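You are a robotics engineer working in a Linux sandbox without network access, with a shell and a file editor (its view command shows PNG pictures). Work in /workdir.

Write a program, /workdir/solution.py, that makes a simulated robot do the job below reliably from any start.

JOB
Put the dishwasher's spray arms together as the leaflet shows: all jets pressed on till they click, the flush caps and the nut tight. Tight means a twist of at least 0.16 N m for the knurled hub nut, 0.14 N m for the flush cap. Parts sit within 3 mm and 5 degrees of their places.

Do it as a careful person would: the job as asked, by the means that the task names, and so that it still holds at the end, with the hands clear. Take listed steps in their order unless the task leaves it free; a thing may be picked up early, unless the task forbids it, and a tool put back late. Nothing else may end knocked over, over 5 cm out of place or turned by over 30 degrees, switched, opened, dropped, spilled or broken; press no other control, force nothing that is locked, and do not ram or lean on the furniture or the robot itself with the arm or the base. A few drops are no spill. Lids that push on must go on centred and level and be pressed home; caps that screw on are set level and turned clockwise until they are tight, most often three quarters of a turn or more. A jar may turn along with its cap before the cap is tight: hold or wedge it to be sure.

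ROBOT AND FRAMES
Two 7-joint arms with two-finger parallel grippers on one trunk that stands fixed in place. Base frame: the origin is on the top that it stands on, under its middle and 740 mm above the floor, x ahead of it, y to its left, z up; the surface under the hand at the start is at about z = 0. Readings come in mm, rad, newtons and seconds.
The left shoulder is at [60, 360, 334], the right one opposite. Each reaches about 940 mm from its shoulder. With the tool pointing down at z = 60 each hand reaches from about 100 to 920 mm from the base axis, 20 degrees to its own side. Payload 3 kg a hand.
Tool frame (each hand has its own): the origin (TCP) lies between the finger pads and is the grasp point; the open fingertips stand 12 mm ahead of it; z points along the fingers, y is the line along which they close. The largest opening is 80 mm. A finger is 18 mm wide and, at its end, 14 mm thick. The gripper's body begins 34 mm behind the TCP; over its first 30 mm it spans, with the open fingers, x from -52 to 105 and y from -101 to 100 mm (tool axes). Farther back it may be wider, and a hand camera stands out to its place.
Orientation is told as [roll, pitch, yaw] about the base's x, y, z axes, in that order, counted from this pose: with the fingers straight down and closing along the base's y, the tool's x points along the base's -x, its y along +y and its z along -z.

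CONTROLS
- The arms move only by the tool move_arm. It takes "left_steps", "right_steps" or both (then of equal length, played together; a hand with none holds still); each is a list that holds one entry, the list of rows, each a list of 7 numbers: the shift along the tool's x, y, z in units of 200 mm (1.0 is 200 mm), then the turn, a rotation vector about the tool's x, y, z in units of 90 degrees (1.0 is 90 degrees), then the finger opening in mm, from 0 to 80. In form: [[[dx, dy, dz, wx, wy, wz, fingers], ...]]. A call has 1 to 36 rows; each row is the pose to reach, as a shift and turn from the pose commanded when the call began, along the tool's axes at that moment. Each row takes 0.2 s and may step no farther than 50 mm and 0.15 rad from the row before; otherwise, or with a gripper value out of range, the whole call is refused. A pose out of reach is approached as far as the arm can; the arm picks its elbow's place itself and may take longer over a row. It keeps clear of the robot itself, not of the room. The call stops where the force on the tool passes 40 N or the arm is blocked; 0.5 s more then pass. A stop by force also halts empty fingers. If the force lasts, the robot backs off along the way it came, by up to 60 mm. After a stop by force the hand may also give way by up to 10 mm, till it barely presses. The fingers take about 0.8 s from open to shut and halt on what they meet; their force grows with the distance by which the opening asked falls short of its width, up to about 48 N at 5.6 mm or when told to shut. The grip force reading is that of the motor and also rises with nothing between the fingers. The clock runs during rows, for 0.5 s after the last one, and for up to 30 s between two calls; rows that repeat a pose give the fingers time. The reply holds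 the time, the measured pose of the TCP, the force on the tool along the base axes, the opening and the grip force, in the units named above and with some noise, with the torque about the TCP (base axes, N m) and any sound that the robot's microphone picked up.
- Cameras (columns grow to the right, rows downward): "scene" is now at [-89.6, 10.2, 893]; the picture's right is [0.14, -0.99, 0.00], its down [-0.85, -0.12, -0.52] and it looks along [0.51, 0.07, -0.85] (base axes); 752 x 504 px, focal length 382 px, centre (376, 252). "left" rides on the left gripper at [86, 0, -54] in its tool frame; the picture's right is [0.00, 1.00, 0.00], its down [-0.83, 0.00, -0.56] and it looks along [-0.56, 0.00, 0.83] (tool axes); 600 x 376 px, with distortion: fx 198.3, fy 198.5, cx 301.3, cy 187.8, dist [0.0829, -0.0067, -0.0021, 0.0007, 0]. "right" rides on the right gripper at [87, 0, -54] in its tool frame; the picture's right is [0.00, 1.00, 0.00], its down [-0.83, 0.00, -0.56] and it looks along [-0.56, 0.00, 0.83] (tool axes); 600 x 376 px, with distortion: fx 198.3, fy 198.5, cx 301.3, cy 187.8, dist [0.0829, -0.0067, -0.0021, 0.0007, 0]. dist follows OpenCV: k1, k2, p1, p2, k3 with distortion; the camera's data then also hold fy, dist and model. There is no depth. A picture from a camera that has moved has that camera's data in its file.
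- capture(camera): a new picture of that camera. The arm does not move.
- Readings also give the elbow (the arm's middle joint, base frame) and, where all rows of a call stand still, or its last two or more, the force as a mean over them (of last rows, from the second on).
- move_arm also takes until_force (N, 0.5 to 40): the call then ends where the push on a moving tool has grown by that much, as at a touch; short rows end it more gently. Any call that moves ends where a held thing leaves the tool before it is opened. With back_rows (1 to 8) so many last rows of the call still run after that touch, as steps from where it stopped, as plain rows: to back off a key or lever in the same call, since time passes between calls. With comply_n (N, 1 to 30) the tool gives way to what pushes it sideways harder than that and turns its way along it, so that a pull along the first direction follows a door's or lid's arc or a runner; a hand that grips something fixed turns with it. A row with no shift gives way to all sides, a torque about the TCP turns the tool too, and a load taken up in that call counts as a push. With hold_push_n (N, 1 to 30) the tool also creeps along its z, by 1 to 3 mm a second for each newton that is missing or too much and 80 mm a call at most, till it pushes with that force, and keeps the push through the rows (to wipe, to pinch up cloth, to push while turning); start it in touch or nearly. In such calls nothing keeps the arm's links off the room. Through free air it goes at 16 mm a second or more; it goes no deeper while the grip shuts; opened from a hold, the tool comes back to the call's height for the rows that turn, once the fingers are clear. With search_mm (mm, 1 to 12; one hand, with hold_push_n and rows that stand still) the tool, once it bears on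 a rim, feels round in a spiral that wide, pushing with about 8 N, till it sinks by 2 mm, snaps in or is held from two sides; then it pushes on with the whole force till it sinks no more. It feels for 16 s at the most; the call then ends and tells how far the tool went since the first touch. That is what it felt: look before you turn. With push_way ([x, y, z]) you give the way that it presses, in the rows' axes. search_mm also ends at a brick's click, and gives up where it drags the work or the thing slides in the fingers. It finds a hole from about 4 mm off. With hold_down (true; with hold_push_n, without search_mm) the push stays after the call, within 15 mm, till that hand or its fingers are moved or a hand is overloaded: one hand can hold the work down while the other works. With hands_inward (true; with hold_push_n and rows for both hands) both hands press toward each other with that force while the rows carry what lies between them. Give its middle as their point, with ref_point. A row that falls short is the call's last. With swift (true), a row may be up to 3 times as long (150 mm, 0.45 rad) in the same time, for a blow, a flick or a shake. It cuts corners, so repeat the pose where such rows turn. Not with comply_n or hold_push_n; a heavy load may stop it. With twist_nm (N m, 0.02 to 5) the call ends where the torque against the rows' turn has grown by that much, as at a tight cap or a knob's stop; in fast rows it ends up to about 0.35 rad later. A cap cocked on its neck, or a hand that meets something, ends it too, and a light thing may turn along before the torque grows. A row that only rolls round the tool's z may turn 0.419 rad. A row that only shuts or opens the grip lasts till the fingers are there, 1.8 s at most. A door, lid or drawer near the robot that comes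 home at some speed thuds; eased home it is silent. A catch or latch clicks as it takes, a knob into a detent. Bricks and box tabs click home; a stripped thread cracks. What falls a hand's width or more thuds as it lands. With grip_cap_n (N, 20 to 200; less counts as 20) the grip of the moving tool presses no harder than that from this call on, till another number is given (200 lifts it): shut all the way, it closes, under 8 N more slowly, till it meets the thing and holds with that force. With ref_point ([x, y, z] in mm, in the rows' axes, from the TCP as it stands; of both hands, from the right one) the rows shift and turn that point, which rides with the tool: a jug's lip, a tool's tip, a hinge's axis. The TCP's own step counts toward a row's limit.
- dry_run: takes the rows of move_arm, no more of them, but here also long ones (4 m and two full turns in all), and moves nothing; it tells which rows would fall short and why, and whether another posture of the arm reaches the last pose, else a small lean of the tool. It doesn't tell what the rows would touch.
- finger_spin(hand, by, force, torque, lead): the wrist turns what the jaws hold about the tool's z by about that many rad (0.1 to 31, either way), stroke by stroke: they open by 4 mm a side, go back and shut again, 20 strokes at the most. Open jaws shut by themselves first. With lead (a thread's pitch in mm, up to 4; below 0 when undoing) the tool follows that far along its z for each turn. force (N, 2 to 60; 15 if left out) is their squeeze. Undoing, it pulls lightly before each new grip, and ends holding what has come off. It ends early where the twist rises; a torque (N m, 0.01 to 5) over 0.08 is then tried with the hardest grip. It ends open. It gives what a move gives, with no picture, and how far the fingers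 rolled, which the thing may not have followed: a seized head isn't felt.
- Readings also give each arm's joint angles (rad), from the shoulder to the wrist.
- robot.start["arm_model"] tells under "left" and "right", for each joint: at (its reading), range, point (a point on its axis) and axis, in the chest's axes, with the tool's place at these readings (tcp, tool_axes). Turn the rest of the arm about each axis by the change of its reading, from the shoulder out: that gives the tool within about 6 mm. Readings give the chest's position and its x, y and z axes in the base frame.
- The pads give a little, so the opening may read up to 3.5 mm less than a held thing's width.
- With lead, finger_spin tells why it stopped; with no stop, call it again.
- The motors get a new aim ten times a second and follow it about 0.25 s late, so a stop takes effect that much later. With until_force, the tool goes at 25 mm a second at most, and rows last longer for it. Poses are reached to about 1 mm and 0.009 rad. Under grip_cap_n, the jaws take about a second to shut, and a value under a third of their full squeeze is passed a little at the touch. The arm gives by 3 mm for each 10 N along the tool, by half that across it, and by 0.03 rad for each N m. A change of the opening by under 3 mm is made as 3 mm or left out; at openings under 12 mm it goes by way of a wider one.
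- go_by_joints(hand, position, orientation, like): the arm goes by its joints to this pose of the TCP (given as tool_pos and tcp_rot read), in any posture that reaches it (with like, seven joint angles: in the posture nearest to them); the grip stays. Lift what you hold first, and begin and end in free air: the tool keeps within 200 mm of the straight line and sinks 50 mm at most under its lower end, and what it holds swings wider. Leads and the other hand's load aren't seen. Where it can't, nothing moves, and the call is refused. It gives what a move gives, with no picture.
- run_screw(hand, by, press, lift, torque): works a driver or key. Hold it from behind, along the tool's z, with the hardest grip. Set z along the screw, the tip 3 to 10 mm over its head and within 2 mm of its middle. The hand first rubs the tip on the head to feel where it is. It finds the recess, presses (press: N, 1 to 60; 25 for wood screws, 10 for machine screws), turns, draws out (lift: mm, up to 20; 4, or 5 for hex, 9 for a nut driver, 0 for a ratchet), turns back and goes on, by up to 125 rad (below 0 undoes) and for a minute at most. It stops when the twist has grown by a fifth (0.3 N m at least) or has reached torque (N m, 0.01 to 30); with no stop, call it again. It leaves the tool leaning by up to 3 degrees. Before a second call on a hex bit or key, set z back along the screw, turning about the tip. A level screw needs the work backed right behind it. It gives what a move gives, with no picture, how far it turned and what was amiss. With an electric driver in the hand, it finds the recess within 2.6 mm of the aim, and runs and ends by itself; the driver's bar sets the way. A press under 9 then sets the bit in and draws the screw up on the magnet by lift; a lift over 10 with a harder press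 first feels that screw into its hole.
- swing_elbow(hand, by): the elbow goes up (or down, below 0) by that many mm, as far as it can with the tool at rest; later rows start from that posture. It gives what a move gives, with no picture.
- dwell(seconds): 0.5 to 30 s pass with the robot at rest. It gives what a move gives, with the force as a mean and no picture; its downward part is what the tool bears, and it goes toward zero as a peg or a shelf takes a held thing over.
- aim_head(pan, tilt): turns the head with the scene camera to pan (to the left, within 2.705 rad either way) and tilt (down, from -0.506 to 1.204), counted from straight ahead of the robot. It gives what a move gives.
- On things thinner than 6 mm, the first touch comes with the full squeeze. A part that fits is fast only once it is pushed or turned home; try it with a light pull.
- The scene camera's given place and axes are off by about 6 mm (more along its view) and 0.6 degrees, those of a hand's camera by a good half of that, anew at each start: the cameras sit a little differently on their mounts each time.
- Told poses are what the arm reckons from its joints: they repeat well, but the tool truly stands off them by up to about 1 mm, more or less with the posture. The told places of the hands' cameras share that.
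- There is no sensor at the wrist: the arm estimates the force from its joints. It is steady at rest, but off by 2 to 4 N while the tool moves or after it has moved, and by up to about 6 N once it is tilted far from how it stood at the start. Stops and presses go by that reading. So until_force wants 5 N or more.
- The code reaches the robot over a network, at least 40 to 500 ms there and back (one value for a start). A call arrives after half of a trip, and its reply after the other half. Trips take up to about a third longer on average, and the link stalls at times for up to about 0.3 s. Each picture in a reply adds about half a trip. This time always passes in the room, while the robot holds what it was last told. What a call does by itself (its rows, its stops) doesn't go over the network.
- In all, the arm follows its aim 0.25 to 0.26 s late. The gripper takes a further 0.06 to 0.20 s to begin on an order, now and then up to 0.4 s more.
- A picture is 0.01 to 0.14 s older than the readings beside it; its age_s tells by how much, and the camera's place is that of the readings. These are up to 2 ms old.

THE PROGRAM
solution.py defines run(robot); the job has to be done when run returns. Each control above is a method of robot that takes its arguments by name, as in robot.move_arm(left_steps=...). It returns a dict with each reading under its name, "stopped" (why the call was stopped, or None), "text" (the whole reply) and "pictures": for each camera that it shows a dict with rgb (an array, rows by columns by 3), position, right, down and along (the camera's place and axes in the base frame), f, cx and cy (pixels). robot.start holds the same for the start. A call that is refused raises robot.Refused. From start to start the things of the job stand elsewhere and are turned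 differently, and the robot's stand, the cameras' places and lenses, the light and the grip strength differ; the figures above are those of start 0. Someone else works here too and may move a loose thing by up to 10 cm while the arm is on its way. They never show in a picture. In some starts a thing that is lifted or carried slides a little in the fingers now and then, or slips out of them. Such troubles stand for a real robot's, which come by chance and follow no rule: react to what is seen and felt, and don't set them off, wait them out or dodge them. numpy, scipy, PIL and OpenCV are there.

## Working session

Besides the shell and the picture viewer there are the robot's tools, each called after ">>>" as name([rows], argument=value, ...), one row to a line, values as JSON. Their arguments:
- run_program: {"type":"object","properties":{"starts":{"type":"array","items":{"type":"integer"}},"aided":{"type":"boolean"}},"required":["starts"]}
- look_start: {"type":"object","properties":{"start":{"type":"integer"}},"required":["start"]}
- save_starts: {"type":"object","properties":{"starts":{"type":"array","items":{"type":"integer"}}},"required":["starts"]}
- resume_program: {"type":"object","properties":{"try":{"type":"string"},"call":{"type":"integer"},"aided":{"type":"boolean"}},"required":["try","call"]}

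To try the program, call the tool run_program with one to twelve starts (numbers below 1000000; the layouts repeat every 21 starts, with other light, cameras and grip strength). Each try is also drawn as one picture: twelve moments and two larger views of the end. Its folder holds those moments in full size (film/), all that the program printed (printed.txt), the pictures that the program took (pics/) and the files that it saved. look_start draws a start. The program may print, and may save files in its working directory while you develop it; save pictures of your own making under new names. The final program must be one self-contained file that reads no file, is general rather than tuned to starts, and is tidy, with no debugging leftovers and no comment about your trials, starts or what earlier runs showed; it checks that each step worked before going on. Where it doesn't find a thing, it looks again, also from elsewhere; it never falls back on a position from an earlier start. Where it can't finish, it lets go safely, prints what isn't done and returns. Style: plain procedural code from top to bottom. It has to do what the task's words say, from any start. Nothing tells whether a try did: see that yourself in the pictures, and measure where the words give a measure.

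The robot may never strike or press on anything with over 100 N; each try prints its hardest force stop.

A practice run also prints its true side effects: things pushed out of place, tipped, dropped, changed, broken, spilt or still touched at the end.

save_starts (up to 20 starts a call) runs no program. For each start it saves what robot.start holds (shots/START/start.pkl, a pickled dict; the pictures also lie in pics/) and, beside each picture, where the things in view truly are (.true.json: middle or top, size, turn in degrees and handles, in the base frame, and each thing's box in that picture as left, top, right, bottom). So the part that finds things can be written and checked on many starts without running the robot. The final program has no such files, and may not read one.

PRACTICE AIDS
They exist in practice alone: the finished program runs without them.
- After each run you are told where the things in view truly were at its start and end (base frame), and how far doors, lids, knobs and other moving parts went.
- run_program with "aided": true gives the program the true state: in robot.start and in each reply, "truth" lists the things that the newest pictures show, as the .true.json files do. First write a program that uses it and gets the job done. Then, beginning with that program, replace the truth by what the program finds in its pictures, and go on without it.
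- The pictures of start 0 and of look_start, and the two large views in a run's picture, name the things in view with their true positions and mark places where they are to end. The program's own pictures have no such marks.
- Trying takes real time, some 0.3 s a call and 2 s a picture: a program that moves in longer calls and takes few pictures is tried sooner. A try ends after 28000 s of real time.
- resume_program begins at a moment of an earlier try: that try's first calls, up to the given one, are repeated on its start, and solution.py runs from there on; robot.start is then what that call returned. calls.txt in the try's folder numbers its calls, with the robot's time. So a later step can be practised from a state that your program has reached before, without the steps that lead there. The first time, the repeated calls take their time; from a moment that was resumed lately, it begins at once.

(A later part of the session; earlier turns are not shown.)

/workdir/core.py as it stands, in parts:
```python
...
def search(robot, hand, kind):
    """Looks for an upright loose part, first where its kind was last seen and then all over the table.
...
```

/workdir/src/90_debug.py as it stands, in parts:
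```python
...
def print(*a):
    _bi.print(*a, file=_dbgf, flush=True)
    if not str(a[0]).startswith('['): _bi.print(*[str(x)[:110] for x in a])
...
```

```bash
cd /workdir; cp -r src src_v44; grep -c INJECT runs/044_*/dbg.txt; grep solve_mount runs/044_*/dbg.txt | sed -E 's/.*start([0-9]+).*,([0-9.]+)\) *$/\1 \2/' | awk 'NR%2==0{a[$1]=a[$1]" "$2} END{for(k in a)printf "%s %s; ", k,a[k]}'; echo; for r in 044_start135 043_start134 042_start118; do echo == $r; awk '/===== put on the hub seal/{f=1} f' runs/$r/dbg.txt | cut -c1-210 | awk '/does not go on/{c=1} c{n++} n<7' ; done
```

```text
runs/044_start119/dbg.txt:4
runs/044_start121/dbg.txt:1
runs/044_start126/dbg.txt:2
runs/044_start127/dbg.txt:2
runs/044_start128/dbg.txt:0
runs/044_start129/dbg.txt:1
runs/044_start131/dbg.txt:2
runs/044_start132/dbg.txt:3
runs/044_start133/dbg.txt:1
runs/044_start135/dbg.txt:0
runs/044_start136/dbg.txt:4
runs/044_start137/dbg.txt:0
runs/044_start137/dbg.txt:[  71.2; runs/044_start133/dbg.txt:[  79.8; runs/044_start128/dbg.txt:[  86.1; 119  0.16 0.12; 121  0.16 0.18; 126  0.19 0.22; 127  0.14 0.17; 128  0.22; 129  0.23 0.19; 131  0.16 0.12; 132  0.17 0.24; 133  0.21; 135  0.14 0.14; 136  0.16 0.17; 137  0.19; 
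== 044_start135
[  785.7 #538] ===== put on the hub seal (cpu 31)
[  798.1 #548] closer hub seal [ 344.86 -264.52   12.  ] tri [ 345.08 -264.43   11.65] 0.16
[  802.1 #549] lower  right [ 344.86 -264.52   36.4 ] [0. 0. 0.] -> 0.30 p=[ 345.1 -264.3   36.7] F=[-0.4, -0.3, -1.0] Tz=0.05 w=43.4 gf=0.0
[  803.3 #551] closer hub seal [ 344.86 -264.52   12.  ] tri [ 344.89 -264.29   12.45] 0.3
[  805.6 #552] lower  right [ 344.86 -264.52   24.4 ] [0. 0. 0.] -> -0.20 p=[ 345.  -264.2   24.2] F=[-1.1, -0.6, 0.8] Tz=-0.01 w=43.4 gf=0.2
[  807.1 #553] fingers  right 0 -> None p=[ 344.9 -264.3   24.2] F=[-1.3, -0.6, 1.0] Tz=-0.01 w=28.9 gf=11.6
[  807.1 #553] grasp  right hub seal [ 344.86 -264.52   12.  ] [ 344.86 -264.52   24.4 ] [0. 0. 0.] -> True 
[  807.1 #553] take  right hub seal -> right 
[  812.9 #557] HELD hub seal true-assumed [-1.   0.2 -0. ] tilt 1
[  812.9 #557] locate_arm  right 0 -> ({..},{..}) arm=[453.4 109.9] 92.0
[  812.9 #557] check_load {..} right -> None 
[  816.8 #558] lower  right [453.42 109.91  64.7 ] [0. 0. 0.] -> -0.10 p=[453.9 110.1  64.6] F=[-0.5, -1.4, -0.4] Tz=-0.06 w=33.8 gf=19.8
[  819.9 #562] HELD hub seal true-assumed [-0.5 -0.1 -0.1] tilt 1
[  823.6 #564] lower  right [453.42 109.91  41.2 ] [0. 0. 0.] -> 18.80 p=[454.  110.2  60. ] F=[-0.2, -0.6, -1.1] Tz=-0.01 w=33.8 gf=20.1
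[  840.9 #565] EVENT {'text': ['the right tool went since the first touch: [-0.1, 1.6, -5.4]']} [453.6, 112.0, 53.7] [-4.2, -2.3, 4.5] 33.5
[  842.2 #566] lower  right [453.6 112.   41.2] [0. 0. 0.] -> 12.50 p=[454.  111.5  53.7] F=[-2.8, -0.7, -0.7] Tz=-0.21 w=33.8 gf=19.8
put on the hub seal: the hub seal does not go on
[  852.6 #570] lower  right [ 344.9 -264.5   34.2] [0. 0. 0.] -> 0.40 p=[ 344.4 -264.4   34.6] F=[-1.5, 0.1, -0.8] Tz=0.08 w=33.3 gf=17.3
[  854.8 #571] lower  right [ 344.9 -264.5   22.7] [0. 0. 0.] -> 3.00 p=[ 344.7 -264.4   25.7] F=[-0.7, -0.8, -1.5] Tz=0.0 w=33.3 gf=17.3
[  856.4 #572] fingers  right 41.30 -> None p=[ 344.7 -264.4   25.8] F=[-0.8, -1.0, -1.6] Tz=0.0 w=41.1 gf=0.0
[  908.0 #613] JOINTS right [0.56, -0.62, -0.632, 2.883, -0.478, 0.848, 0.358] -> [-0.037, -0.529, 0.049, 2.909, 0.037, 0.759, -0.023] [384.6, -358.5, 220.1] None
[  957.0 #650] fit [478.8 -96.1  25.4] [-179.  173.] score 0.28
== 043_start134
[   73.0 #52] ===== put on the hub seal (cpu 6)
[   86.8 #62] closer hub seal [ 338.32 -419.53   12.  ] tri [ 338.63 -419.52   11.47] 0.03
[   90.5 #63] lower  right [ 338.32 -419.53   36.4 ] [0.   0.08 0.  ] -> -1.00 p=[ 338.5 -419.4   35.4] F=[1.4, -0.6, 0.5] Tz=0.14 w=43.5 gf=0.0
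[   92.5 #66] closer hub seal [ 338.32 -419.53   12.  ] tri [ 338.54 -419.45   12.1 ] 0.24
[   94.4 #67] lower  right [ 338.32 -419.53   24.4 ] [0.   0.08 0.  ] -> 0.30 p=[ 338.6 -419.8   24.7] F=[1.1, -0.4, 1.8] Tz=0.14 w=43.5 gf=0.0
[   96.5 #68] fingers  right 0 -> None p=[ 338.6 -419.7   24.7] F=[1.0, 0.3, 2.0] Tz=0.14 w=27.4 gf=19.8
[   96.5 #68] grasp  right hub seal [ 338.32 -419.53   12.  ] [ 338.32 -419.53   24.4 ] [0.   0.08 0.  ] -> True 
[   96.5 #68] take  right hub seal -> right 
[  101.9 #72] HELD hub seal true-assumed [-0.5 -0.8 -0.3] tilt 1
[  101.9 #72] locate_arm  right 0 -> ({..},{..}) arm=[441.4 -39.5] 87.1
[  101.9 #72] check_load {..} right -> None 
[  105.6 #73] lower  right [441.72 -38.54  65.2 ] [0.   0.08 0.  ] -> -0.50 p=[441.6 -38.9  64.7] F=[0.3, -0.4, -0.1] Tz=0.15 w=33.4 gf=24.3
[  110.2 #79] HELD hub seal true-assumed [ 0.4  1.  -0.7] tilt 1
[  114.8 #82] lower  right [441.72 -38.54  41.7 ] [0.   0.08 0.  ] -> 16.40 p=[441.8 -38.6  58.1] F=[-0.2, -0.9, 0.2] Tz=0.15 w=33.4 gf=21.0
[  132.0 #83] EVENT {'text': ['the right tool went since the first touch: [-1.2, 1.9, -2.9]']} [440.6, -36.9, 55.3] [-0.1, -5.7, 8.4] 33.4
[  133.1 #84] lower  right [440.6 -36.9  41.7] [0.   0.08 0.  ] -> 14.30 p=[440.  -36.3  56. ] F=[-0.2, -1.4, 3.5] Tz=-0.02 w=33.4 gf=20.7
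put on the hub seal: the hub seal does not go on
[  142.8 #88] lower  right [ 338.6  -418.55   34.7 ] [0.   0.08 0.  ] -> 0.30 p=[ 338.7 -418.6   35. ] F=[0.6, -0.5, 0.7] Tz=0.25 w=33.3 gf=20.5
[  144.6 #89] lower  right [ 338.6  -418.55   23.2 ] [0.   0.08 0.  ] -> 3.80 p=[ 338.9 -419.    27. ] F=[0.8, -1.1, 0.7] Tz=0.18 w=33.4 gf=20.8
[  146.2 #90] fingers  right 41.40 -> None p=[ 338.9 -419.    27.1] F=[0.7, -1.0, 0.7] Tz=0.19 w=41.4 gf=0.0
[  236.2 #166] fit [ 510.9 -413.2    9.4] [175. 169.] score 0.16
[  236.2 #166] fit [ 553.4 -409.6   18.4] [ 1. 65.] score 0.24
== 042_start118
[  745.5 #481] ===== put on the hub seal (cpu 25)
[  754.3 #488] closer hub seal [ 377.82 -372.98   12.  ] tri [ 378.16 -372.96   11.36] 0.06
[  758.3 #489] lower  right [ 377.82 -372.98   36.4 ] [0. 0. 0.] -> 0.20 p=[ 378.3 -372.8   36.6] F=[-0.8, -1.0, -0.3] Tz=0.16 w=43.2 gf=0.0
[  762.6 #494] closer hub seal [ 377.82 -372.98   12.  ] tri [ 377.79 -372.83   12.33] 0.34
[  764.9 #495] lower  right [ 377.82 -372.98   24.4 ] [0. 0. 0.] -> -0.60 p=[ 378.  -373.3   23.8] F=[-1.0, 1.0, 1.0] Tz=0.19 w=43.2 gf=0.0
[  766.8 #496] fingers  right 0 -> None p=[ 377.9 -373.4   23.9] F=[-1.0, 1.0, 1.0] Tz=0.19 w=27.6 gf=15.9
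[  766.8 #496] grasp  right hub seal [ 377.82 -372.98   12.  ] [ 377.82 -372.98   24.4 ] [0. 0. 0.] -> True 
[  766.8 #496] take  right hub seal -> right 
[  771.6 #499] HELD hub seal true-assumed [-1.  -0.4  0.2] tilt 1
[  771.6 #499] locate_arm  right 0 -> ({..},{..}) arm=[428.9   8.3] 84.5
[  771.6 #499] check_load {..} right -> None 
[  776.0 #500] lower  right [428.96   8.68  64.4 ] [0. 0. 0.] -> -0.20 p=[429.2   8.7  64.2] F=[-1.1, 1.4, 0.7] Tz=0.05 w=34.0 gf=21.0
[  776.0 #501] HELD hub seal true-assumed [-1.1  0.7  0.7] tilt 1
[  781.5 #504] lower  right [428.96   8.68  40.9 ] [0. 0. 0.] -> 15.60 p=[429.    8.7  56.5] F=[1.0, -0.8, 3.2] Tz=-0.01 w=34.0 gf=21.3
[  798.7 #505] EVENT {'text': ['the right tool went since the first touch: [1.8, -0.3, -2.7]']} [430.6, 8.4, 53.7] [-4.0, 1.8, 8.0] 34.0
[  800.1 #506] lower  right [430.6   8.4  40.9] [0. 0. 0.] -> 12.80 p=[430.4   8.   53.7] F=[-1.1, 0.9, 2.2] Tz=-0.1 w=34.0 gf=21.2
put on the hub seal: the hub seal does not go on
[  810.3 #510] lower  right [ 377.9 -372.6   33.9] [0. 0. 0.] -> 0.70 p=[ 378.7 -372.9   34.6] F=[-0.8, -0.8, 0.9] Tz=0.05 w=34.0 gf=21.8
[  812.6 #511] lower  right [ 377.9 -372.6   22.4] [0. 0. 0.] -> 1.40 p=[ 377.1 -373.    23.8] F=[-1.8, -1.7, 6.9] Tz=0.12 w=34.0 gf=21.9
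[  814.3 #512] fingers  right 42.00 -> None p=[ 377.1 -372.9   23.8] F=[0.7, -1.3, 2.7] Tz=0.13 w=42.0 gf=0.0
[  885.5 #565] fit [ 426.  -198.3   18.3] [ 81. 124.] score 0.25
[  885.5 #565] fit [ 427.5 -181.9   38.4] [148. 114.] score 0.2
```

```bash
cd /workdir && cat > /tmp/seal.py <<'EOF'
import glob,re,sys
for f in sorted(sum((glob.glob(p) for p in sys.argv[1:]),[])):
    L=open(f).read().split('\n')
    i=[k for k,l in enumerate(L) if '===== put on the hub seal' in l]
    if not i: continue
    out=[];got=False
    for l in L[i[0]+1:]:
        if '=====' in l or 'feel_top' in l or 'does not go' in l: 
            out.append('FAIL' if 'does not' in l else l.split('->')[-1][:6]); break
        if 'INJECT' in l: out.append('INJ'); break
        if 'fingers  right 0' in l: out.append(re.search(r'w=\S+ gf=\S+',l).group())
        if 'take ' in l: got=True
        if got and 'HELD' in l: out.append(re.search(r'\[[^#]*\] tilt \d+',l).group())
        if got and ' lower ' in l and float(re.search(r'right \[ *\S+ +\S+ +([0-9.]+)',l).group(1))<43: out.append('short'+l.split('->')[1].split()[0]+' '+re.search(r'w=\S+ gf=\S+',l).group())
        if got and 'EVENT' in l: out.append('EV'+(re.search(r'touch: (\[.*?\])',l).group(1) if 'touch:' in l else l[22:70]))
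    print(f[5:17],' | '.join(out))
EOF
python3 /tmp/seal.py 'runs/04[2-4]*/dbg.txt'
```

```text
042_start116 w=26.9 gf=17.0 | INJ
042_start117 w=27.6 gf=15.7 | [ 0.4 -0.4  0.2] tilt 0 | [ 1.  -0.4  0.1] tilt 1 | short17.80 w=33.8 gf=23.5 | EV[0.0, -1.0, -19.5] | short-0.60 w=34.1 gf=18.5 | short3.80 w=22.0 gf=0.1 |  -0.20
042_start118 w=27.6 gf=15.9 | [-1.  -0.4  0.2] tilt 1 | [-1.1  0.7  0.7] tilt 1 | short15.60 w=34.0 gf=21.3 | EV[1.8, -0.3, -2.7] | short12.80 w=34.0 gf=21.2 | FAIL
042_start120 w=28.8 gf=13.0 | [-1.   0.4 -0.2] tilt 1 | [-0.6  0.3 -0.1] tilt 1 | short0.50 w=33.8 gf=21.7 | short3.50 w=22.0 gf=0.2 |  -0.50
042_start121 w=28.1 gf=14.1 | [ 0.5  0.2 -0.2] tilt 0 | [ 0.3 -0.7 -0.1] tilt 0 | short15.90 w=34.0 gf=21.8 | EV[-1.4, 4.2, -16.7] | short-0.10 w=34.0 gf=21.1 | short3.90 w=22.1 gf=0.1 |  -0.10
042_start122 w=26.7 gf=17.0 | [ 0.4 -0.7  0.1] tilt 1 | [0.3 0.4 0.3] tilt 1 | short0.00 w=33.3 gf=21.2 | short3.70 w=21.6 gf=0.1 |  -0.30
042_start123 w=27.3 gf=16.5 | [ 0.7 -0.5  0. ] tilt 0 | [-0.1  0.6  0.4] tilt 0 | short-0.80 w=33.9 gf=21.3 | short3.70 w=22.2 gf=0.1 |  -0.30
042_start124 w=28.1 gf=18.0 | [0.  0.2 0.4] tilt 0 | [0.1 0.4 0.4] tilt 0 | short1.30 w=34.0 gf=21.5 | short4.10 w=22.0 gf=0.1 |  0.10 
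042_start125 w=28.1 gf=19.8 | [-0.2 -0.3  0. ] tilt 0 | [-0.1  0.2 -0.3] tilt 0 | short0.00 w=33.0 gf=21.2 | short4.30 w=22.1 gf=0.1 |  0.30 
042_start130 w=27.0 gf=16.2 | [ 0.5 -0.7 -0. ] tilt 0 | [0.1 0.4 0.7] tilt 0 | short0.10 w=34.0 gf=20.4 | short3.90 w=21.9 gf=0.1 |  -0.10
042_start134 w=27.4 gf=20.3 | [-0.3 -0.2 -0.7] tilt 0 | [-0.7 -0.4 -0.6] tilt 0 | short0.60 w=34.0 gf=21.2 | short3.70 w=21.4 gf=0.1 |  -0.30
043_start116 w=28.6 gf=17.8 | [ 1.2 -0.6 -0.9] tilt 0 | [ 1.1  0.8 -0.4] tilt 0 | short0.60 w=34.0 gf=22.2 | short4.40 w=22.1 gf=0.0 |  0.40 
043_start117 w=27.3 gf=16.7 | [0.9 0.6 0.2] tilt 0 | [0.9 0.6 0.5] tilt 0 | short0.20 w=34.1 gf=21.2 | short3.70 w=22.3 gf=0.0 |  -0.30
043_start118 w=27.6 gf=15.6 | [-1.  -0.2 -0.4] tilt 0 | [-0.8  0.7 -0.4] tilt 0 | short0.50 w=34.0 gf=20.4 | EVstopped': 'stopped in row 6 (right hand): the fo | short3.90 w=21.2 gf=0.2 |  -0.10
043_start120 w=28.1 gf=16.6 | [-0.   0.5  0.4] tilt 0 | [ 0.3 -0.  -0.5] tilt 0 | short0.70 w=33.8 gf=20.8 | short3.80 w=22.0 gf=0.0 |  -0.20
043_start121 w=26.9 gf=17.7 | [ 0.1  0.2 -0.5] tilt 0 | [-0.2 -0.7 -0.2] tilt 0 | short0.40 w=33.8 gf=23.6 | short3.90 w=22.3 gf=0.1 |  -0.10
043_start122 w=26.4 gf=20.0 | [ 0.3 -0.1  0.4] tilt 0 | [0.7 0.3 0. ] tilt 0 | short-0.60 w=33.8 gf=22.3 | short3.70 w=22.1 gf=0.0 |  -0.30
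043_start123 w=27.3 gf=16.2 | [ 1.   0.4 -0.3] tilt 0 | [ 0.2  0.4 -0.5] tilt 1 | short0.40 w=34.2 gf=19.4 | short4.00 w=23.4 gf=0.1 |  0.00 
043_start124 w=29.1 gf=16.7 | [ 0.1  0.4 -0.4] tilt 1 | [ 0.5 -1.5 -0.4] tilt 1 | short-0.20 w=33.1 gf=21.1 | short3.90 w=22.1 gf=0.0 |  -0.10
043_start125 w=28.1 gf=18.4 | [ 0.7 -0.4  0.2] tilt 0 | [ 0.1 -1.2 -0.8] tilt 0 | short-0.40 w=34.0 gf=22.0 | short4.10 w=22.1 gf=0.6 |  0.10 
043_start130 w=28.9 gf=13.0 | [0.7 0.4 0.3] tilt 0 | [ 0.7  0.6 -0.4] tilt 0 | EVstopped': 'stopped in row 12 (right hand): the f | short0.40 w=34.0 gf=20.9 | short4.00 w=21.9 gf=0.1 |  0.00 
043_start134 w=27.4 gf=19.8 | [-0.5 -0.8 -0.3] tilt 1 | [ 0.4  1.  -0.7] tilt 1 | short16.40 w=33.4 gf=21.0 | EV[-1.2, 1.9, -2.9] | short14.30 w=33.4 gf=20.7 | FAIL
044_start119 w=27.7 gf=19.1 | INJ
044_start121 w=26.9 gf=15.7 | [ 0.  -0.1 -0.3] tilt 0 | [-0.7 -0.3 -0. ] tilt 0 | short0.30 w=33.8 gf=21.9 | short4.10 w=21.8 gf=0.1 |  0.10 
044_start126 w=27.7 gf=18.4 | [0.7 0.1 0.5] tilt 0 | [1.2 0.3 0.7] tilt 0 | short0.20 w=33.9 gf=20.2 | short3.50 w=21.8 gf=0.1 |  -0.50
044_start127 w=29.4 gf=10.5 | [-0.2 -0.2  0.1] tilt 1 | [ 0.5  0.4 -0. ] tilt 1 | short-0.60 w=34.1 gf=21.1 | short3.70 w=22.1 gf=0.0 |  -0.30
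044_start128 w=28.3 gf=18.1 | [ 0.5  0.3 -0.8] tilt 0 | [ 0.1 -0.6 -0.3] tilt 0 | short0.30 w=34.1 gf=23.1 | short4.00 w=22.1 gf=0.1 |  0.00 
044_start129 w=27.9 gf=17.9 | [-0.9  0.4 -0.3] tilt 1 | [-0.3  0.4 -0. ] tilt 1 | short17.70 w=33.8 gf=21.8 | EV[-0.1, 3.5, 0.0] | short-1.10 w=33.8 gf=21.4 | short4.10 w=22.3 gf=0.1 |  0.10 
044_start131 w=28.6 gf=13.1 | [-0.4  0.1 -0.4] tilt 1 | [-0.6 -0.4 -0.4] tilt 1 | short-0.80 w=33.8 gf=21.1 | short3.80 w=21.8 gf=0.1 |  -0.20
044_start132 w=28.2 gf=15.7 | [-0.7  0.3 -0.7] tilt 1 | [-0.2  0.7  0.5] tilt 1 | short-0.50 w=33.9 gf=22.9 | short3.50 w=21.9 gf=0.1 |  -0.50
044_start133 w=27.9 gf=17.0 | [ 0.8  0.3 -0.3] tilt 0 | [0.8 0.4 0.1] tilt 0 | short19.70 w=34.1 gf=21.4 | EV[-0.2, -0.2, -19.5] | short-0.20 w=34.1 gf=21.7 | short3.70 w=22.0 gf=0.0 |  -0.30
044_start135 w=28.9 gf=11.6 | [-1.   0.2 -0. ] tilt 1 | [-0.5 -0.1 -0.1] tilt 1 | short18.80 w=33.8 gf=20.1 | EV[-0.1, 1.6, -5.4] | short12.50 w=33.8 gf=19.8 | FAIL
044_start136 w=26.6 gf=15.7 | [-1.1  0.  -0. ] tilt 0 | [-0.5 -0.1 -0.5] tilt 0 | short0.20 w=33.8 gf=20.7 | short4.00 w=22.0 gf=0.0 |  0.00 
044_start137 w=28.4 gf=18.8 | [ 1.  -0.3  0.1] tilt 0 | [ 1.5 -0.9 -0.3] tilt 0 | short0.50 w=34.0 gf=21.5 | short4.20 w=22.0 gf=0.1 |  0.20 
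```

```bash
cd /workdir && ls && wc -l src/*.py && cat build.sh && cat rinse_exp.py
```

```text
build.sh
cal0_left6.npy
cal0_left9.npy
cal0_right6.npy
cal0_right9.npy
cases.py
core.py
drop_exp.py
ev.sh
final_v36.py
geo1.py
geo2.py
geo3.py
inject.py
ld.py
leaf.py
leafpos.py
lib0.py
mkres.py
mont.py
motion0.py
pics
pr.sh
rinse_exp.py
runs
shots
solution.py
src
src_v14
src_v19
src_v21
src_v23
src_v32
src_v34
src_v36
src_v42
src_v44
start0
stray.py
sub.py
t1.py
t10.py
t11.py
t12.py
t13.py
t14.py
t15.py
t16.py
t17.py
t18.py
t19.py
t2.py
t3.py
t4.py
t5.py
t6.py
t7.py
t8.py
t9.py
v
  328 src/10_base.py
   99 src/15_parts.py
  105 src/17_fallen.py
  166 src/20_motion.py
  357 src/30_handling.py
  125 src/35_recover.py
  229 src/40_steps.py
   91 src/90_debug.py
   50 src/dbg.py
   12 src/log.py
 1562 total
#!/bin/bash
cd /workdir; cat src/10_base.py src/15_parts.py src/17_fallen.py src/20_motion.py src/30_handling.py src/35_recover.py src/40_steps.py > core.py
if [ "$1" = final ]; then cp core.py solution.py; else cat core.py src/90_debug.py $1 > solution.py; fi
python3 -m pyflakes solution.py 2>/dev/null; python3 -c "import ast;ast.parse(open('/workdir/solution.py').read())"; wc -l solution.py

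# ---- practice only: the rinse arm is let go turned on the hub, dropped by the tray's rim, or hangs lower than believed
_plan = plan
def plan():
    return [s for s in _plan() if 'calibrate' in s[0] or 'hub seal' in s[0] or 'rinse arm' in s[0] or 'washer' in s[0]]
EXP = {'done': False}
_slip_on, _fetch = slip_on, fetch
def _mode(robot): return int(abs(robot.start['left_tool_pos'][0]) * 10) % 4
def slip_on(robot, hand, seat, entry, play, yaw=0.0):
    if state[hand]['load']['kind'] == 'rinse arm' and not EXP['done']:
        EXP['done'] = True
        rng = np.random.default_rng(int(abs(robot.start['left_tool_pos'][1]) * 10))
        if _mode(robot) in (0, 1):
            turn = rng.choice([-1, 1]) * (rng.uniform(0.12, 0.2) if _mode(robot) else rng.uniform(0.2, 0.7))
            print('INJECT turned by', turn)
            return _slip_on(robot, hand, seat + 11 * UP, entry, play, yaw + turn)
        if _mode(robot) == 2:
            print('INJECT offset'); state[hand]['load']['offset'][2] += 7
    return _slip_on(robot, hand, seat, entry, play, yaw)
def fetch(robot, hand, kind):
    _fetch(robot, hand, kind)
    if kind == 'rinse arm' and not EXP['done'] and _mode(robot) == 3:
        EXP['done'] = True
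        place = tool(hand)[0] + [0, 66, 0]
        print('INJECT beside the rim')
        travel(robot, hand, at_height(place, TRAVEL), 0.08)
        lower(robot, hand, at_height(place, 30), tool(hand)[1])
        let_go(robot, hand)
        state['astray'].add(kind); state['last seen'][kind] = place
        raise Setback('dropped')
```

```bash
cd /workdir && cat src/20_motion.py src/30_handling.py
```

```text
# ---------------------------------------------------------------- moving

def tool(hand):
    """The hand's measured place and its angles (yaw, pitch, roll)."""
    reply = state["reply"]
    return np.array(reply[hand + "_tool_pos"]), angles_of(Rotation.from_euler("xyz", reply[hand + "_tcp_rot"]))


def opening(hand):
    return state["reply"][hand + "_gripper_width"]


def joint_axes(hand):
    """The axes of the arm's joints as it stands, and how far the TCP moves for each rad of each joint."""
    model = state["model"][hand]
    points, axes = np.array(model["point"] + [model["tcp"]]), np.array(model["axis"])
    for k, change in enumerate(np.subtract(state["reply"][hand + "_joint angles"], model["at"])):
        turn = Rotation.from_rotvec(change * axes[k])
        points[k:], axes[k:] = points[k] + turn.apply(points[k:] - points[k]), turn.apply(axes[k:])
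    return axes, np.cross(axes, points[-1] - points[:-1])


def lean(hand, place, roll=0.0, least=0.0):
    """The least pitch that keeps the wrist so far from the shoulder that the elbow stays short of its stop."""
    for pitch in np.arange(least, 0.6, 0.02):
        back = -attitude(0, pitch, roll)[:, 2]
        wrist = place + WRIST * back - SHOULDER[hand]
        if np.hypot(wrist @ back, np.linalg.norm(np.cross(wrist, back)) - WRIST_LINK) > FOLDED:
            break
    return pitch


def upright(hand, place, yaw=0.0):
    """The angles in which the hand travels over a place."""
    load = state[hand]["load"]
    return np.array([yaw, max(lean(hand, place), load["tilt"][1] if load else 0.0), 0.0])


def send(robot, rows, **options):
    """Plays, for each hand named, rows of (shift, turn) in its tool's axes at the opening last asked for."""
    steps = {hand + "_steps": [[np.r_[np.divide(shift, 200), np.divide(turn, np.pi / 2), state[hand]["width"]].tolist()
                                for shift, turn in rows[hand]]] for hand in rows}
    state["reply"] = robot.move_arm(**steps, **options)
    for hand in rows:
        load = state[hand]["load"]
        if load and opening(hand) < 0.6 * load["width"]:
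            state[hand]["load"], state["last seen"][load["kind"]] = None, tool(hand)[0]
            state["astray"].add(load["kind"])
            raise Setback(f"the {load['kind']} slipped out of the fingers")
    return state["reply"]


def fingers(robot, hand, width, **options):
    state[hand]["width"] = width
    send(robot, {hand: [(LEVEL, LEVEL)]}, **options)


def sink(robot, depths):
    """Moves each hand named straight down by its depth, in one row."""
    return send(robot, {hand: [(attitude(*tool(hand)[1]).T @ (-depth * UP), LEVEL)] for hand, depth in depths.items()})


def twist(robot, hand, angle, lead=0.0, **options):
    """Turns the tool clockwise about its own axis while it follows a thread of that lead."""
    count = int(abs(angle) / 0.41) + 1
    turns = [angle * k / count * UP for k in range(1, count + 1)]
    return send(robot, {hand: [(turn * lead / (2 * np.pi), turn) for turn in turns]}, **options)


def glide(robot, hand, stops, stride, **options):
    """Moves in straight lines through poses (place, angles), in rows no longer than the stride."""
    poses = [tool(hand)]
    for place, angles in stops:
        start, turned = poses[-1]
        count = int(max(np.linalg.norm(place - start) / stride, np.abs(angles - turned).sum() / 0.14)) + 1
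        poses += [(start + (place - start) * k / count, turned + (angles - turned) * k / count) for k in range(1, count + 1)]
    for first in range(1, len(poses), 34):
        here, axes = tool(hand)[0], attitude(*tool(hand)[1])
        rows = [(axes.T @ (p - here), Rotation.from_matrix(axes.T @ attitude(*a)).as_rotvec()) for p, a in poses[first:first + 34]]
        if send(robot, {hand: rows}, **options)["stopped"]:
            break


def go(robot, hand, place, angles, by_way_of=()):
    glide(robot, hand, [*by_way_of, (place, angles)], 42.0)
    if not state["reply"]["stopped"] and 6 < np.linalg.norm(tool(hand)[0] - place) and tool(hand)[0][2] > TRAVEL - 20:
        glide(robot, hand, [(place, angles)], 20.0)
    if state["reply"]["stopped"] or np.linalg.norm(tool(hand)[0] - place) > 6:
        raise Setback(f"the {hand} hand did not get to {np.round(place)}: {state['reply']['stopped'] or 'out of reach'}")


def lift(robot, hand):
    """Rises to the travel height, and turns no more than it must till the fingers are clear."""
    place, (yaw, pitch, roll) = tool(hand)
    if place[2] < TRAVEL - 20:
        clear, top = at_height(place, max(place[2] + 15, 55)), at_height(place, TRAVEL)
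        go(robot, hand, top, upright(hand, top), [(clear, np.array([yaw, max(pitch, lean(hand, clear)), roll]))])


def untwist(robot, hand, most):
    """Goes back to the plain posture, high over the table, if the upper arm is rolled by more than that or the wrist is flipped."""
    joints = state["reply"][hand + "_joint angles"]
    if abs(joints[2]) > most or abs(joints[4]) > 1.9:
        place = at_height(tool(hand)[0], HIGH)
        angles = upright(hand, place)
        glide(robot, hand, [(place, angles)], 42.0)
        plain = [wrap(joints[0] + joints[2]), joints[1] * np.cos(joints[2]), 0, joints[3], 0, 0.6, joints[6] + joints[4]]
        try:
            state["reply"] = robot.go_by_joints(hand=hand, position=place.tolist(), orientation=[0.0, float(angles[1]), 0.0],
                                                like=list(map(float, plain)))
        except robot.Refused:
            state["reply"] = robot.swing_elbow(hand=hand, by=300)


def travel(robot, hand, place, yaw=0.0):
    """Goes to a place at or over the travel height, with the elbow up."""
    lift(robot, hand)
    angles = upright(hand, place, yaw)
    if np.linalg.norm(tool(hand)[0] - place) > 3 or np.abs(tool(hand)[1] - angles).max() > 0.03:
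        untwist(robot, hand, 1.3)
        if abs(state["reply"][hand + "_joint angles"][2]) > 0.8:
            state["reply"] = robot.swing_elbow(hand=hand, by=300)
        start, turned = tool(hand)
        shares = np.linspace(0, 1, int(apart(start, place) / 120) + 2)[1:-1]
        way = [(start + (place - start) * share, turned[0] + (yaw - turned[0]) * share) for share in shares]
        go(robot, hand, place, angles, [(point, upright(hand, point, turn)) for point, turn in way])


def park(robot, hand):
    travel(robot, hand, np.array([385, (state["arm"][1] + state["table y"]) / 2 + 470 * SIDE[hand], HIGH]))
    untwist(robot, hand, 0.6)


def settle(robot, hand, place, angles):
    """Corrects what the joints' friction has left over of a move to this pose."""
    for _ in range(4):
        if apart(tool(hand)[0], place) < 0.35 and abs(tool(hand)[0][2] - place[2]) < 1.0:
            break
        go(robot, hand, place, angles)


def lower(robot, hand, place, angles, slack=1.5, stride=4.5):
    """Lowers the tool gently toward a pose and tells how far above it the tool came to rest.

    A touch more than slack above the pose is tried again more slowly, since the force reading can mislead.
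    """
    while True:
        before = tool(hand)[0][2]
        glide(robot, hand, [(place, angles)], stride, until_force=7)
        short = tool(hand)[0][2] - place[2]
        if short < slack or before - tool(hand)[0][2] < 1.0:
            return short
        stride = 2.0


def look(robot, hand):
    """A new picture of the hand's camera, taken once the arm has come to rest."""
    state["reply"] = robot.dwell(seconds=0.5)
    (place, angles), (joints, levers) = tool(hand), joint_axes(hand)
    pic = dict(camera(robot.capture(camera=hand)["pictures"][hand]), tcp=place, joints=joints, levers=levers)
    pic = remounted(pic, state[hand]["mount"])
    pic["at"] -= state[hand]["rise"] * UP
    hide_gripper(pic, place, attitude(*angles), opening(hand))
    return pic


# ---------------------------------------------------------------- the wash arm

def wash_marks():
    """The dark bores that the wash arm shows by now, as (distance along it, height, radius)."""
    nipples = [(s, BAR_TOP + 17, NOZZLE) if ("blue jet", s) in state["on"] else (s, NIPPLE_TOP, BORE) for s in WASH_NIPPLES]
    return nipples + [(s, NECK_TOP, 7.9) for s in NECKS if ("flush cap", s) not in state["on"]]


def survey_table(robot):
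    """Takes the wash arm's rough pose from the head camera, with the hands out of its view."""
    for hand in HANDS:
        if not state[hand]["holds arm"]:
            park(robot, hand)
    state["arm"] = spot_wash_arm(camera(robot.capture(camera="scene")["pictures"]["scene"]))


def locate_arm(robot, hand, s, stretch=0.015):
    """Looks at the wash arm from over the place s along it. Returns the picture and the bores seen, by their place."""
    misses = 0
    for _ in range(7):
        over = along_arm(state["arm"], s * (misses != 1), TRAVEL + 50 * (misses == 1))
        travel(robot, hand, over)
        pic = look(robot, hand)
        found = match_row(pic, wash_marks(), state["arm"], 115, stretch)
        if found:
            state["arm"] = found[0]
            if misses != 1 and apart(along_arm(state["arm"], s), over) < 8:
                return pic, {mark[0]: bore for mark, bore in found[1]}
        misses = 0 if found else misses + 1
        if misses == 2:
            survey_table(robot)
    raise Setback("the wash arm is not to be seen")


def confirm_arm(robot, hand):
    """Makes sure by a picture from where the hand is that the wash arm has not been moved."""
    pic = look(robot, hand)
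    marks = [(along_arm(state["arm"], s), z, radius) for s, z, radius in wash_marks()]
    marks += [(along_arm(state["arm"] - CROSSWISE, s), RINSE_TOP + 17, NOZZLE) for kind, s in state["on"] if kind == "white jet"]
    if not any(find_bores(pic, place, z, 3, radius) for place, z, radius in marks):
        raise Setback("the wash arm is no longer where it was seen")


def calibrate(robot, hand):
    """Finds the errors of the camera's mount and of the joints' readings, by looking at the wash arm's bores from several sides."""
    park(robot, OTHER[hand])
    state[hand].update(mount=np.zeros(13), rise=0.0, width=32)
    locate_arm(robot, hand, 110 * SIDE[hand], stretch=0.15)
    target, pics = along_arm(state["arm"], 110 * SIDE[hand], 26), []
    for angles in ((0, 0, 0), (-1.3, 0, 0), (0, 0, -0.43), (0, 0.52, 0), (0, 0, 0.43), (1.3, 0, 0), (0, -0.35, 0)):
        go(robot, hand, target - attitude(*angles) @ [-9, 0, 88], np.array(angles, float))
        pics.append(look(robot, hand))
    mount, arm = np.zeros(13), state["arm"]
    for stretch in (0.15, 0.03):
        views = []
        for pic in pics:
            found = match_row(remounted(pic, mount), wash_marks(), arm, 30, stretch)
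            if found:
                marks, bores = zip(*found[1])
                views.append((pic, marks, project(remounted(pic, mount), bores)))
        if len(views) < 6:
            raise Setback("too few views show the wash arm")
        mount, arm, rise, misfit = solve_mount(views, arm)
    if misfit > 0.7:
        raise Setback("the views of the wash arm do not agree")
    state[hand].update(mount=mount, rise=rise)
    state["arm"] = arm


def hold_arm(robot, hand):
    """Grips the wash arm by its end, so that it cannot turn, and eases that end off the table."""
    s = 208 * SIDE[hand]
    state[hand]["width"] = 56
    locate_arm(robot, hand, s)
    angles = np.array([state["arm"][2] - np.pi * (s > 0), 0, 0])
    go(robot, hand, along_arm(state["arm"], s, TRAVEL - 15), angles)
    for z in (52, TIP + 3):
        if lower(robot, hand, along_arm(state["arm"], s, z), angles) > 3:
            raise Setback("something is in the way beside the wash arm")
        settle(robot, hand, along_arm(state["arm"], s, z), angles)
    fingers(robot, hand, 0, grip_cap_n=200)
    state[hand]["holds arm"] = True
    if not 35 < opening(hand) < 43:
        raise Setback("the grip missed the wash arm")
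    sink(robot, {hand: -0.8})


# ---------------------------------------------------------------- fetching and placing

def reaches(hand, place):
    return NEAREST < apart(place, SHOULDER[hand]) < FARTHEST


def site(kind, s):
    """The place over the table where a part belongs."""
    return along_arm(state["arm"] - CROSSWISE * (kind in ("white jet", "red jet")), s)


def on_site(kind, place, within):
    return any(apart(place, site(kind, s)) < within for s in PARTS[kind]["sites"])


def lies_low(kind, foot):
    """Whether a foot is at the height of the table or of a tray."""
    return -4 < foot[2] < (7.5 if "jet" in kind else 15.5)


def viewpoints():
    return [(x, state["table y"] + y) for y in (-480, -340, -170, 0, 170, 340, 500) for x in (290, 400, 530)]


def hand_for(place, hand):
    """That hand, unless the place is out of its reach or far on the other side."""
    across = -SIDE[hand] * np.array([place[1] - state["arm"][1], place[1]])
    return hand if np.all(across < (200, 265)) and reaches(hand, place) else OTHER[hand]


def look_down(robot, hand, kind, place, yaw=0.0):
    """A picture from over a place, with the fingers opened for that kind of part."""
    park(robot, OTHER[hand])
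    state[hand]["width"] = 2 * size_of(kind)[0] + 8
    travel(robot, hand, np.array(place, float), yaw)
    return look(robot, hand)


def search(robot, hand, kind):
    """Looks for an upright loose part, first where its kind was last seen and then all over the table.

    Returns the hand that found it, if possible the given one, and two sightings of it.
    """
    last = state["last seen"][kind]
    for x, y in [(np.clip(last[0], 290, 530), last[1])] + sorted(viewpoints(), key=lambda at: apart(at, last) + 200 * (at[0] < 300)):
        finder = hand_for((x, y), hand)
        first = look_down(robot, finder, kind, (x, y, 130))
        spots = [spot for spot in sight(first, kind, np.array([x + 30, y, 4.0]), (140, 130))
                 if reaches(finder, spot) and not is_fitted(spot[:3] + size_of(kind)[1] * UP, first)]
        if not spots:
            continue
        second = look_down(robot, finder, kind, (x, y + np.copysign(60, state["arm"][1] - y), 130))
        for spot in sorted(spots, key=lambda spot: apart(spot, (x, y))):
            for again in sight(second, kind, spot[:3], 10, spot[3:]):
                foot, miss = triangulate(kind, [(first, spot), (second, again)])
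                if miss < 1.5 and lies_low(kind, foot) and not on_site(kind, foot, 20):
                    state["last seen"][kind] = foot
                    return finder, [(first, spot), (second, again)]
    state["astray"].add(kind)
    raise Setback(f"no loose {kind} is to be seen")


def look_closer(robot, hand, kind, sightings, foot):
    """Adds a sighting of the part from where the hand is now; returns its foot, on the support nearest in height."""
    pic = look(robot, hand)
    spots = [spot for spot in sight(pic, kind, foot, 8, sightings[-1][1][3:], known=True) if apart(spot, foot) < 8]
    if spots:
        sightings.append((pic, spots[0]))
        foot, miss = triangulate(kind, sightings)
    if not spots or miss > 2.0:
        raise Setback(f"the {kind} is no longer where it was seen")
    z, height = foot[2] - 0.7, size_of(kind)[1]
    z = next((support for support in SUPPORTS if abs(support - z) <= 2), z)
    steepest, spot = sightings[2]
    return to_height(steepest, spot[:3] + height * UP, z + height) - height * UP


def grasp(robot, hand, kind, foot, place, angles, leeway=2.0, taller=0.0, width=None):
    """Lowers the open fingers beside the part toward that pose and shuts them. Tells whether they hold it and nothing else.

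    leeway is the error allowed in its width, which may be given; taller is what a tilt adds to its height.
    """
    radius, height = size_of(kind)
    if lower(robot, hand, place, angles, stride=3.0) > 1.5:
        sink(robot, {hand: -0.7})
    if tool(hand)[0][2] - TIP > foot[2] + max(0.6 * height, 2.5) + 0.65 * taller:
        return False
    fingers(robot, hand, 0, grip_cap_n=20 if height < 6 else 200)
    if opening(hand) < 2:
        raise Setback(f"the fingers shut on no {kind}")
    if abs(opening(hand) - (width or PARTS[kind]["width"])) > (7 if kind == "hub seal" else leeway):
        fingers(robot, hand, 2 * radius + 8)
        return False
    gap = foot - tool(hand)[0]
    state[hand]["load"] = {"kind": kind, "width": opening(hand), "offset": np.array([gap @ unit(angles[0]), 0, gap[2]]),
                           "tilt": swivelled(angles, -angles[0]), "home": (free_spot(185), 0.0)}
    return True


def meets_rinse_arm(place, angles):
    """Whether the gripper's body would come down on the rinse arm that sits on the hub."""
    tops = np.array([along_arm(state["arm"] - CROSSWISE, s, 60) for s in range(-135, 136, 15)])
    x, y, z = ((tops - place) @ attitude(*angles)).T
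    return ("rinse arm", 0) in state["on"] and bool(np.any((z < -32) & (-62 < x) & (x < 115) & (abs(y) < 110)))


def heading_of(axis):
    return wrap(np.arctan2(axis[1], axis[0]), np.pi) if abs(axis[2]) < 1 else 0.0


def grip_anyhow(robot, hand, kind, middle, axis):
    """Grips a part from above, turning, shifting or leaning the hand till the fingers find room."""
    foot, away = middle - extent(kind, -axis[2]) * UP, np.copysign(1, middle[1] - state["arm"][1])
    ways = [(wrap(heading_of(axis) + turn + 0.2 * away, np.pi) - 0.2 * away, 0) for turn in (0, np.pi / 2, np.pi / 4, -np.pi / 4)]
    if meets_rinse_arm(foot + TIP * UP, LEVEL):
        ways += [(-away * np.pi / 2, 0), (away * np.pi / 2, -away * SLANT)]
    tips = foot + PARTS[kind]["tips"] * UP
    grips = [(tips + aside * unit(yaw) - TIP * attitude(roll=roll)[:, 2], np.array([yaw, lean(hand, foot + TIP * UP, roll), roll]))
             for aside in (0, -5, 5) for yaw, roll in ways]
    park(robot, OTHER[hand])
    if apart(tool(hand)[0], middle) > 70:
        travel(robot, hand, at_height(middle, TRAVEL))
    for place, angles in sorted(grips, key=lambda grip: meets_rinse_arm(*grip)):
        above = at_height(place, middle[2] + extent(kind, axis[2]) + TIP + 6)
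        state[hand]["width"] = 2 * extent(kind, axis @ attitude(*angles)[:, 1]) + 8
        go(robot, hand, at_height(tool(hand)[0], 100), tool(hand)[1])
        go(robot, hand, at_height(place, 100), angles)
        if lower(robot, hand, above, angles) < 3:
            settle(robot, hand, above, angles)
            if grasp(robot, hand, kind, foot, place, angles, 5.0, 2 * (middle[2] - foot[2]) - size_of(kind)[1]):
                return
    raise Setback(f"the fingers find no room beside the {kind}")


def pick(robot, hand, kind, sightings):
    """Grips the sighted part from above; in some other way if it is hemmed in or was missed at this place before."""
    foot, height = triangulate(kind, sightings)[0], size_of(kind)[1]
    travel(robot, hand, at_height(foot, 95))
    foot = look_closer(robot, hand, kind, sightings, foot)
    if (apart(foot, state.pop("missed", LEVEL)) < 8 and kind != "rinse arm") or meets_rinse_arm(foot + TIP * UP, LEVEL):
        grip_anyhow(robot, hand, kind, foot + height / 2 * UP, UP)
        return
    state["missed"], above = foot, foot + (height + TIP + 8) * UP
    angles = np.array([wrap(sightings[2][1][3], np.pi), lean(hand, above), 0])
    if lower(robot, hand, above, angles) > 2:
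        raise Setback(f"something is in the way over the {kind}")
    settle(robot, hand, above, angles)
    if kind != "rinse arm":
        foot = look_closer(robot, hand, kind, sightings, foot)
    held = grasp(robot, hand, kind, foot, foot + (PARTS[kind]["tips"] + TIP) * UP, angles)
    if not held and 2 < foot[2] < TRAY_RIM:
        held = grasp(robot, hand, kind, foot, at_height(foot, TRAY_RIM + 0.7 + TIP), angles)
    if not held:
        raise Setback(f"the grip missed the {kind}")
    del state["missed"]
    if "jet" not in kind:
        state[hand]["load"]["home"] = foot, angles[0]


def let_go(robot, hand):
    """Opens the fingers a little and lifts the hand off."""
    state[hand].update({"load": None, "holds arm": False})
    if state[hand]["width"] < opening(hand) - 5:
        fingers(robot, hand, min(80, opening(hand) + 8))
    lift(robot, hand)


def set_down(robot, hand, foot, yaw=0.0):
    """Sets the held part down at that place."""
    load = state[hand]["load"]
    place, angles = foot - load["offset"], swivelled(load["tilt"], yaw)
    travel(robot, hand, at_height(place, TRAVEL), yaw)
    lower(robot, hand, place + 10 * UP, angles)
    lower(robot, hand, place - 1.5 * UP, angles, slack=5, stride=2.0)
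    state["last seen"][load["kind"]] = foot
    let_go(robot, hand)


def before_arm(s):
    """A place on the table between the robot and the wash arm."""
    return along_arm(state["arm"], s) - [130, 0, 0]


def free_spot(out=140):
    """Such a place that both hands reach, clear of the hub."""
    return before_arm(out if state["arm"][1] < -30 else -out)


def take(robot, hand, kind):
    """Grips a loose part, if possible with that hand, and tells with which. One that has gone astray is recovered first."""
    found = (recover_rinse_arm if kind == "rinse arm" else recover)(robot, hand, kind) if kind in state["astray"] else None
    try:
        finder, sightings = search(robot, hand, kind)
        pick(robot, finder, kind, sightings)
    except Setback:
        if found is None:
            raise
        finder = hand_for(found, hand)
        grip_anyhow(robot, finder, kind, found, UP)
    state["astray"].discard(kind)
    return finder


def fetch(robot, hand, kind):
    """Gets a part into that hand. One that is gripped off its middle, or by the other hand, goes by way of the table."""
    for _ in range(3):
        finder = take(robot, hand, kind)
        if finder == hand and abs(state[hand]["load"]["offset"][0]) < 3:
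            return
        set_down(robot, finder, free_spot())
    raise Setback(f"the {hand} hand gets no good grip on the {kind}")


def check_load(pic, hand):
    """Makes sure by the picture that the part has not slid in the fingers.

    They centre it sideways, so a sideways offset in the picture is the camera's: it goes into the mount and into the aim.
    """
    load, (place, angles) = state[hand]["load"], tool(hand)
    kind, height = load["kind"], size_of(load["kind"])[1]
    mark = [-72, 0, RINSE_HEIGHT] if kind == "rinse arm" else height * UP
    mark = place + attitude(*angles) @ attitude(*load["tilt"]).T @ (load["offset"] + mark)
    if kind == "rinse arm" or "jet" in kind:
        seen = find_bores(pic, mark, mark[2], 10, BORE if kind == "rinse arm" else NOZZLE)
        if seen and apart(seen[0], mark + [0.7, 0, 0]) > 4.5:
            raise Setback(f"the {kind} has slid in the fingers")
    else:
        foot, share, _ = fit_ring(pic, kind, mark - height * UP)
        seen = [foot] if share > 0.15 else []
    if seen and kind != "rinse arm" and apart(seen[0], mark) < 3.5:
        load["offset"][1] = 0.6 * (seen[0] - mark)[1]
        state[hand]["mount"][0] -= load["offset"][1]


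def slip_on(robot, hand, seat, entry, play, yaw=0.0):
    """Lowers the held part over the pin whose top is at the height entry, till its foot is within play of the seat."""
    load = state[hand]["load"]
    place, angles = seat - load["offset"], swivelled(load["tilt"], yaw)
    above = place + (entry + 2.5 - seat[2]) * UP
    if lower(robot, hand, above, angles) < 2.5:
        settle(robot, hand, above, angles)
    confirm_arm(robot, hand)
    if lower(robot, hand, place, angles, slack=play, stride=2.0) > play:
        send(robot, {hand: [(LEVEL, LEVEL)] * 2}, hold_push_n=8, search_mm=3, push_way=(attitude(*angles).T @ -UP).tolist())
        if lower(robot, hand, at_height(tool(hand)[0], place[2]), angles, slack=play, stride=2.0) > max(play, (entry - seat[2]) / 3):
            state["astray"].add(load["kind"])
            raise Setback(f"the {load['kind']} does not go on")


def feel_top(robot, hand, top, width):
    """Touches a part from above with the fingertips that far apart; tells how much higher than top it is."""
    state[hand]["width"] = width
    travel(robot, hand, at_height(top, TRAVEL))
    lower(robot, hand, top + (TIP + 6) * UP, LEVEL)
    return lower(robot, hand, top + (TIP - 4) * UP, LEVEL, slack=5, stride=1.5) - 4


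def press(robot, hand, shares):
    """Presses down harder and harder till it snaps; each hand named travels its share. Tells whether it snapped."""
    depth, snapped = 0.0, False
    while not snapped and depth < 18 and state["reply"][hand + "_wrist_force"][2] < 34:
        step = 1.5 if depth else 4.0
        reply = sink(robot, {name: step * share for name, share in shares.items()})
        depth, snapped = depth + step, "snap" in str(reply.get("heard"))
        if reply["stopped"]:
            return snapped
    sink(robot, {name: -depth * share for name, share in shares.items()})
    return snapped
```

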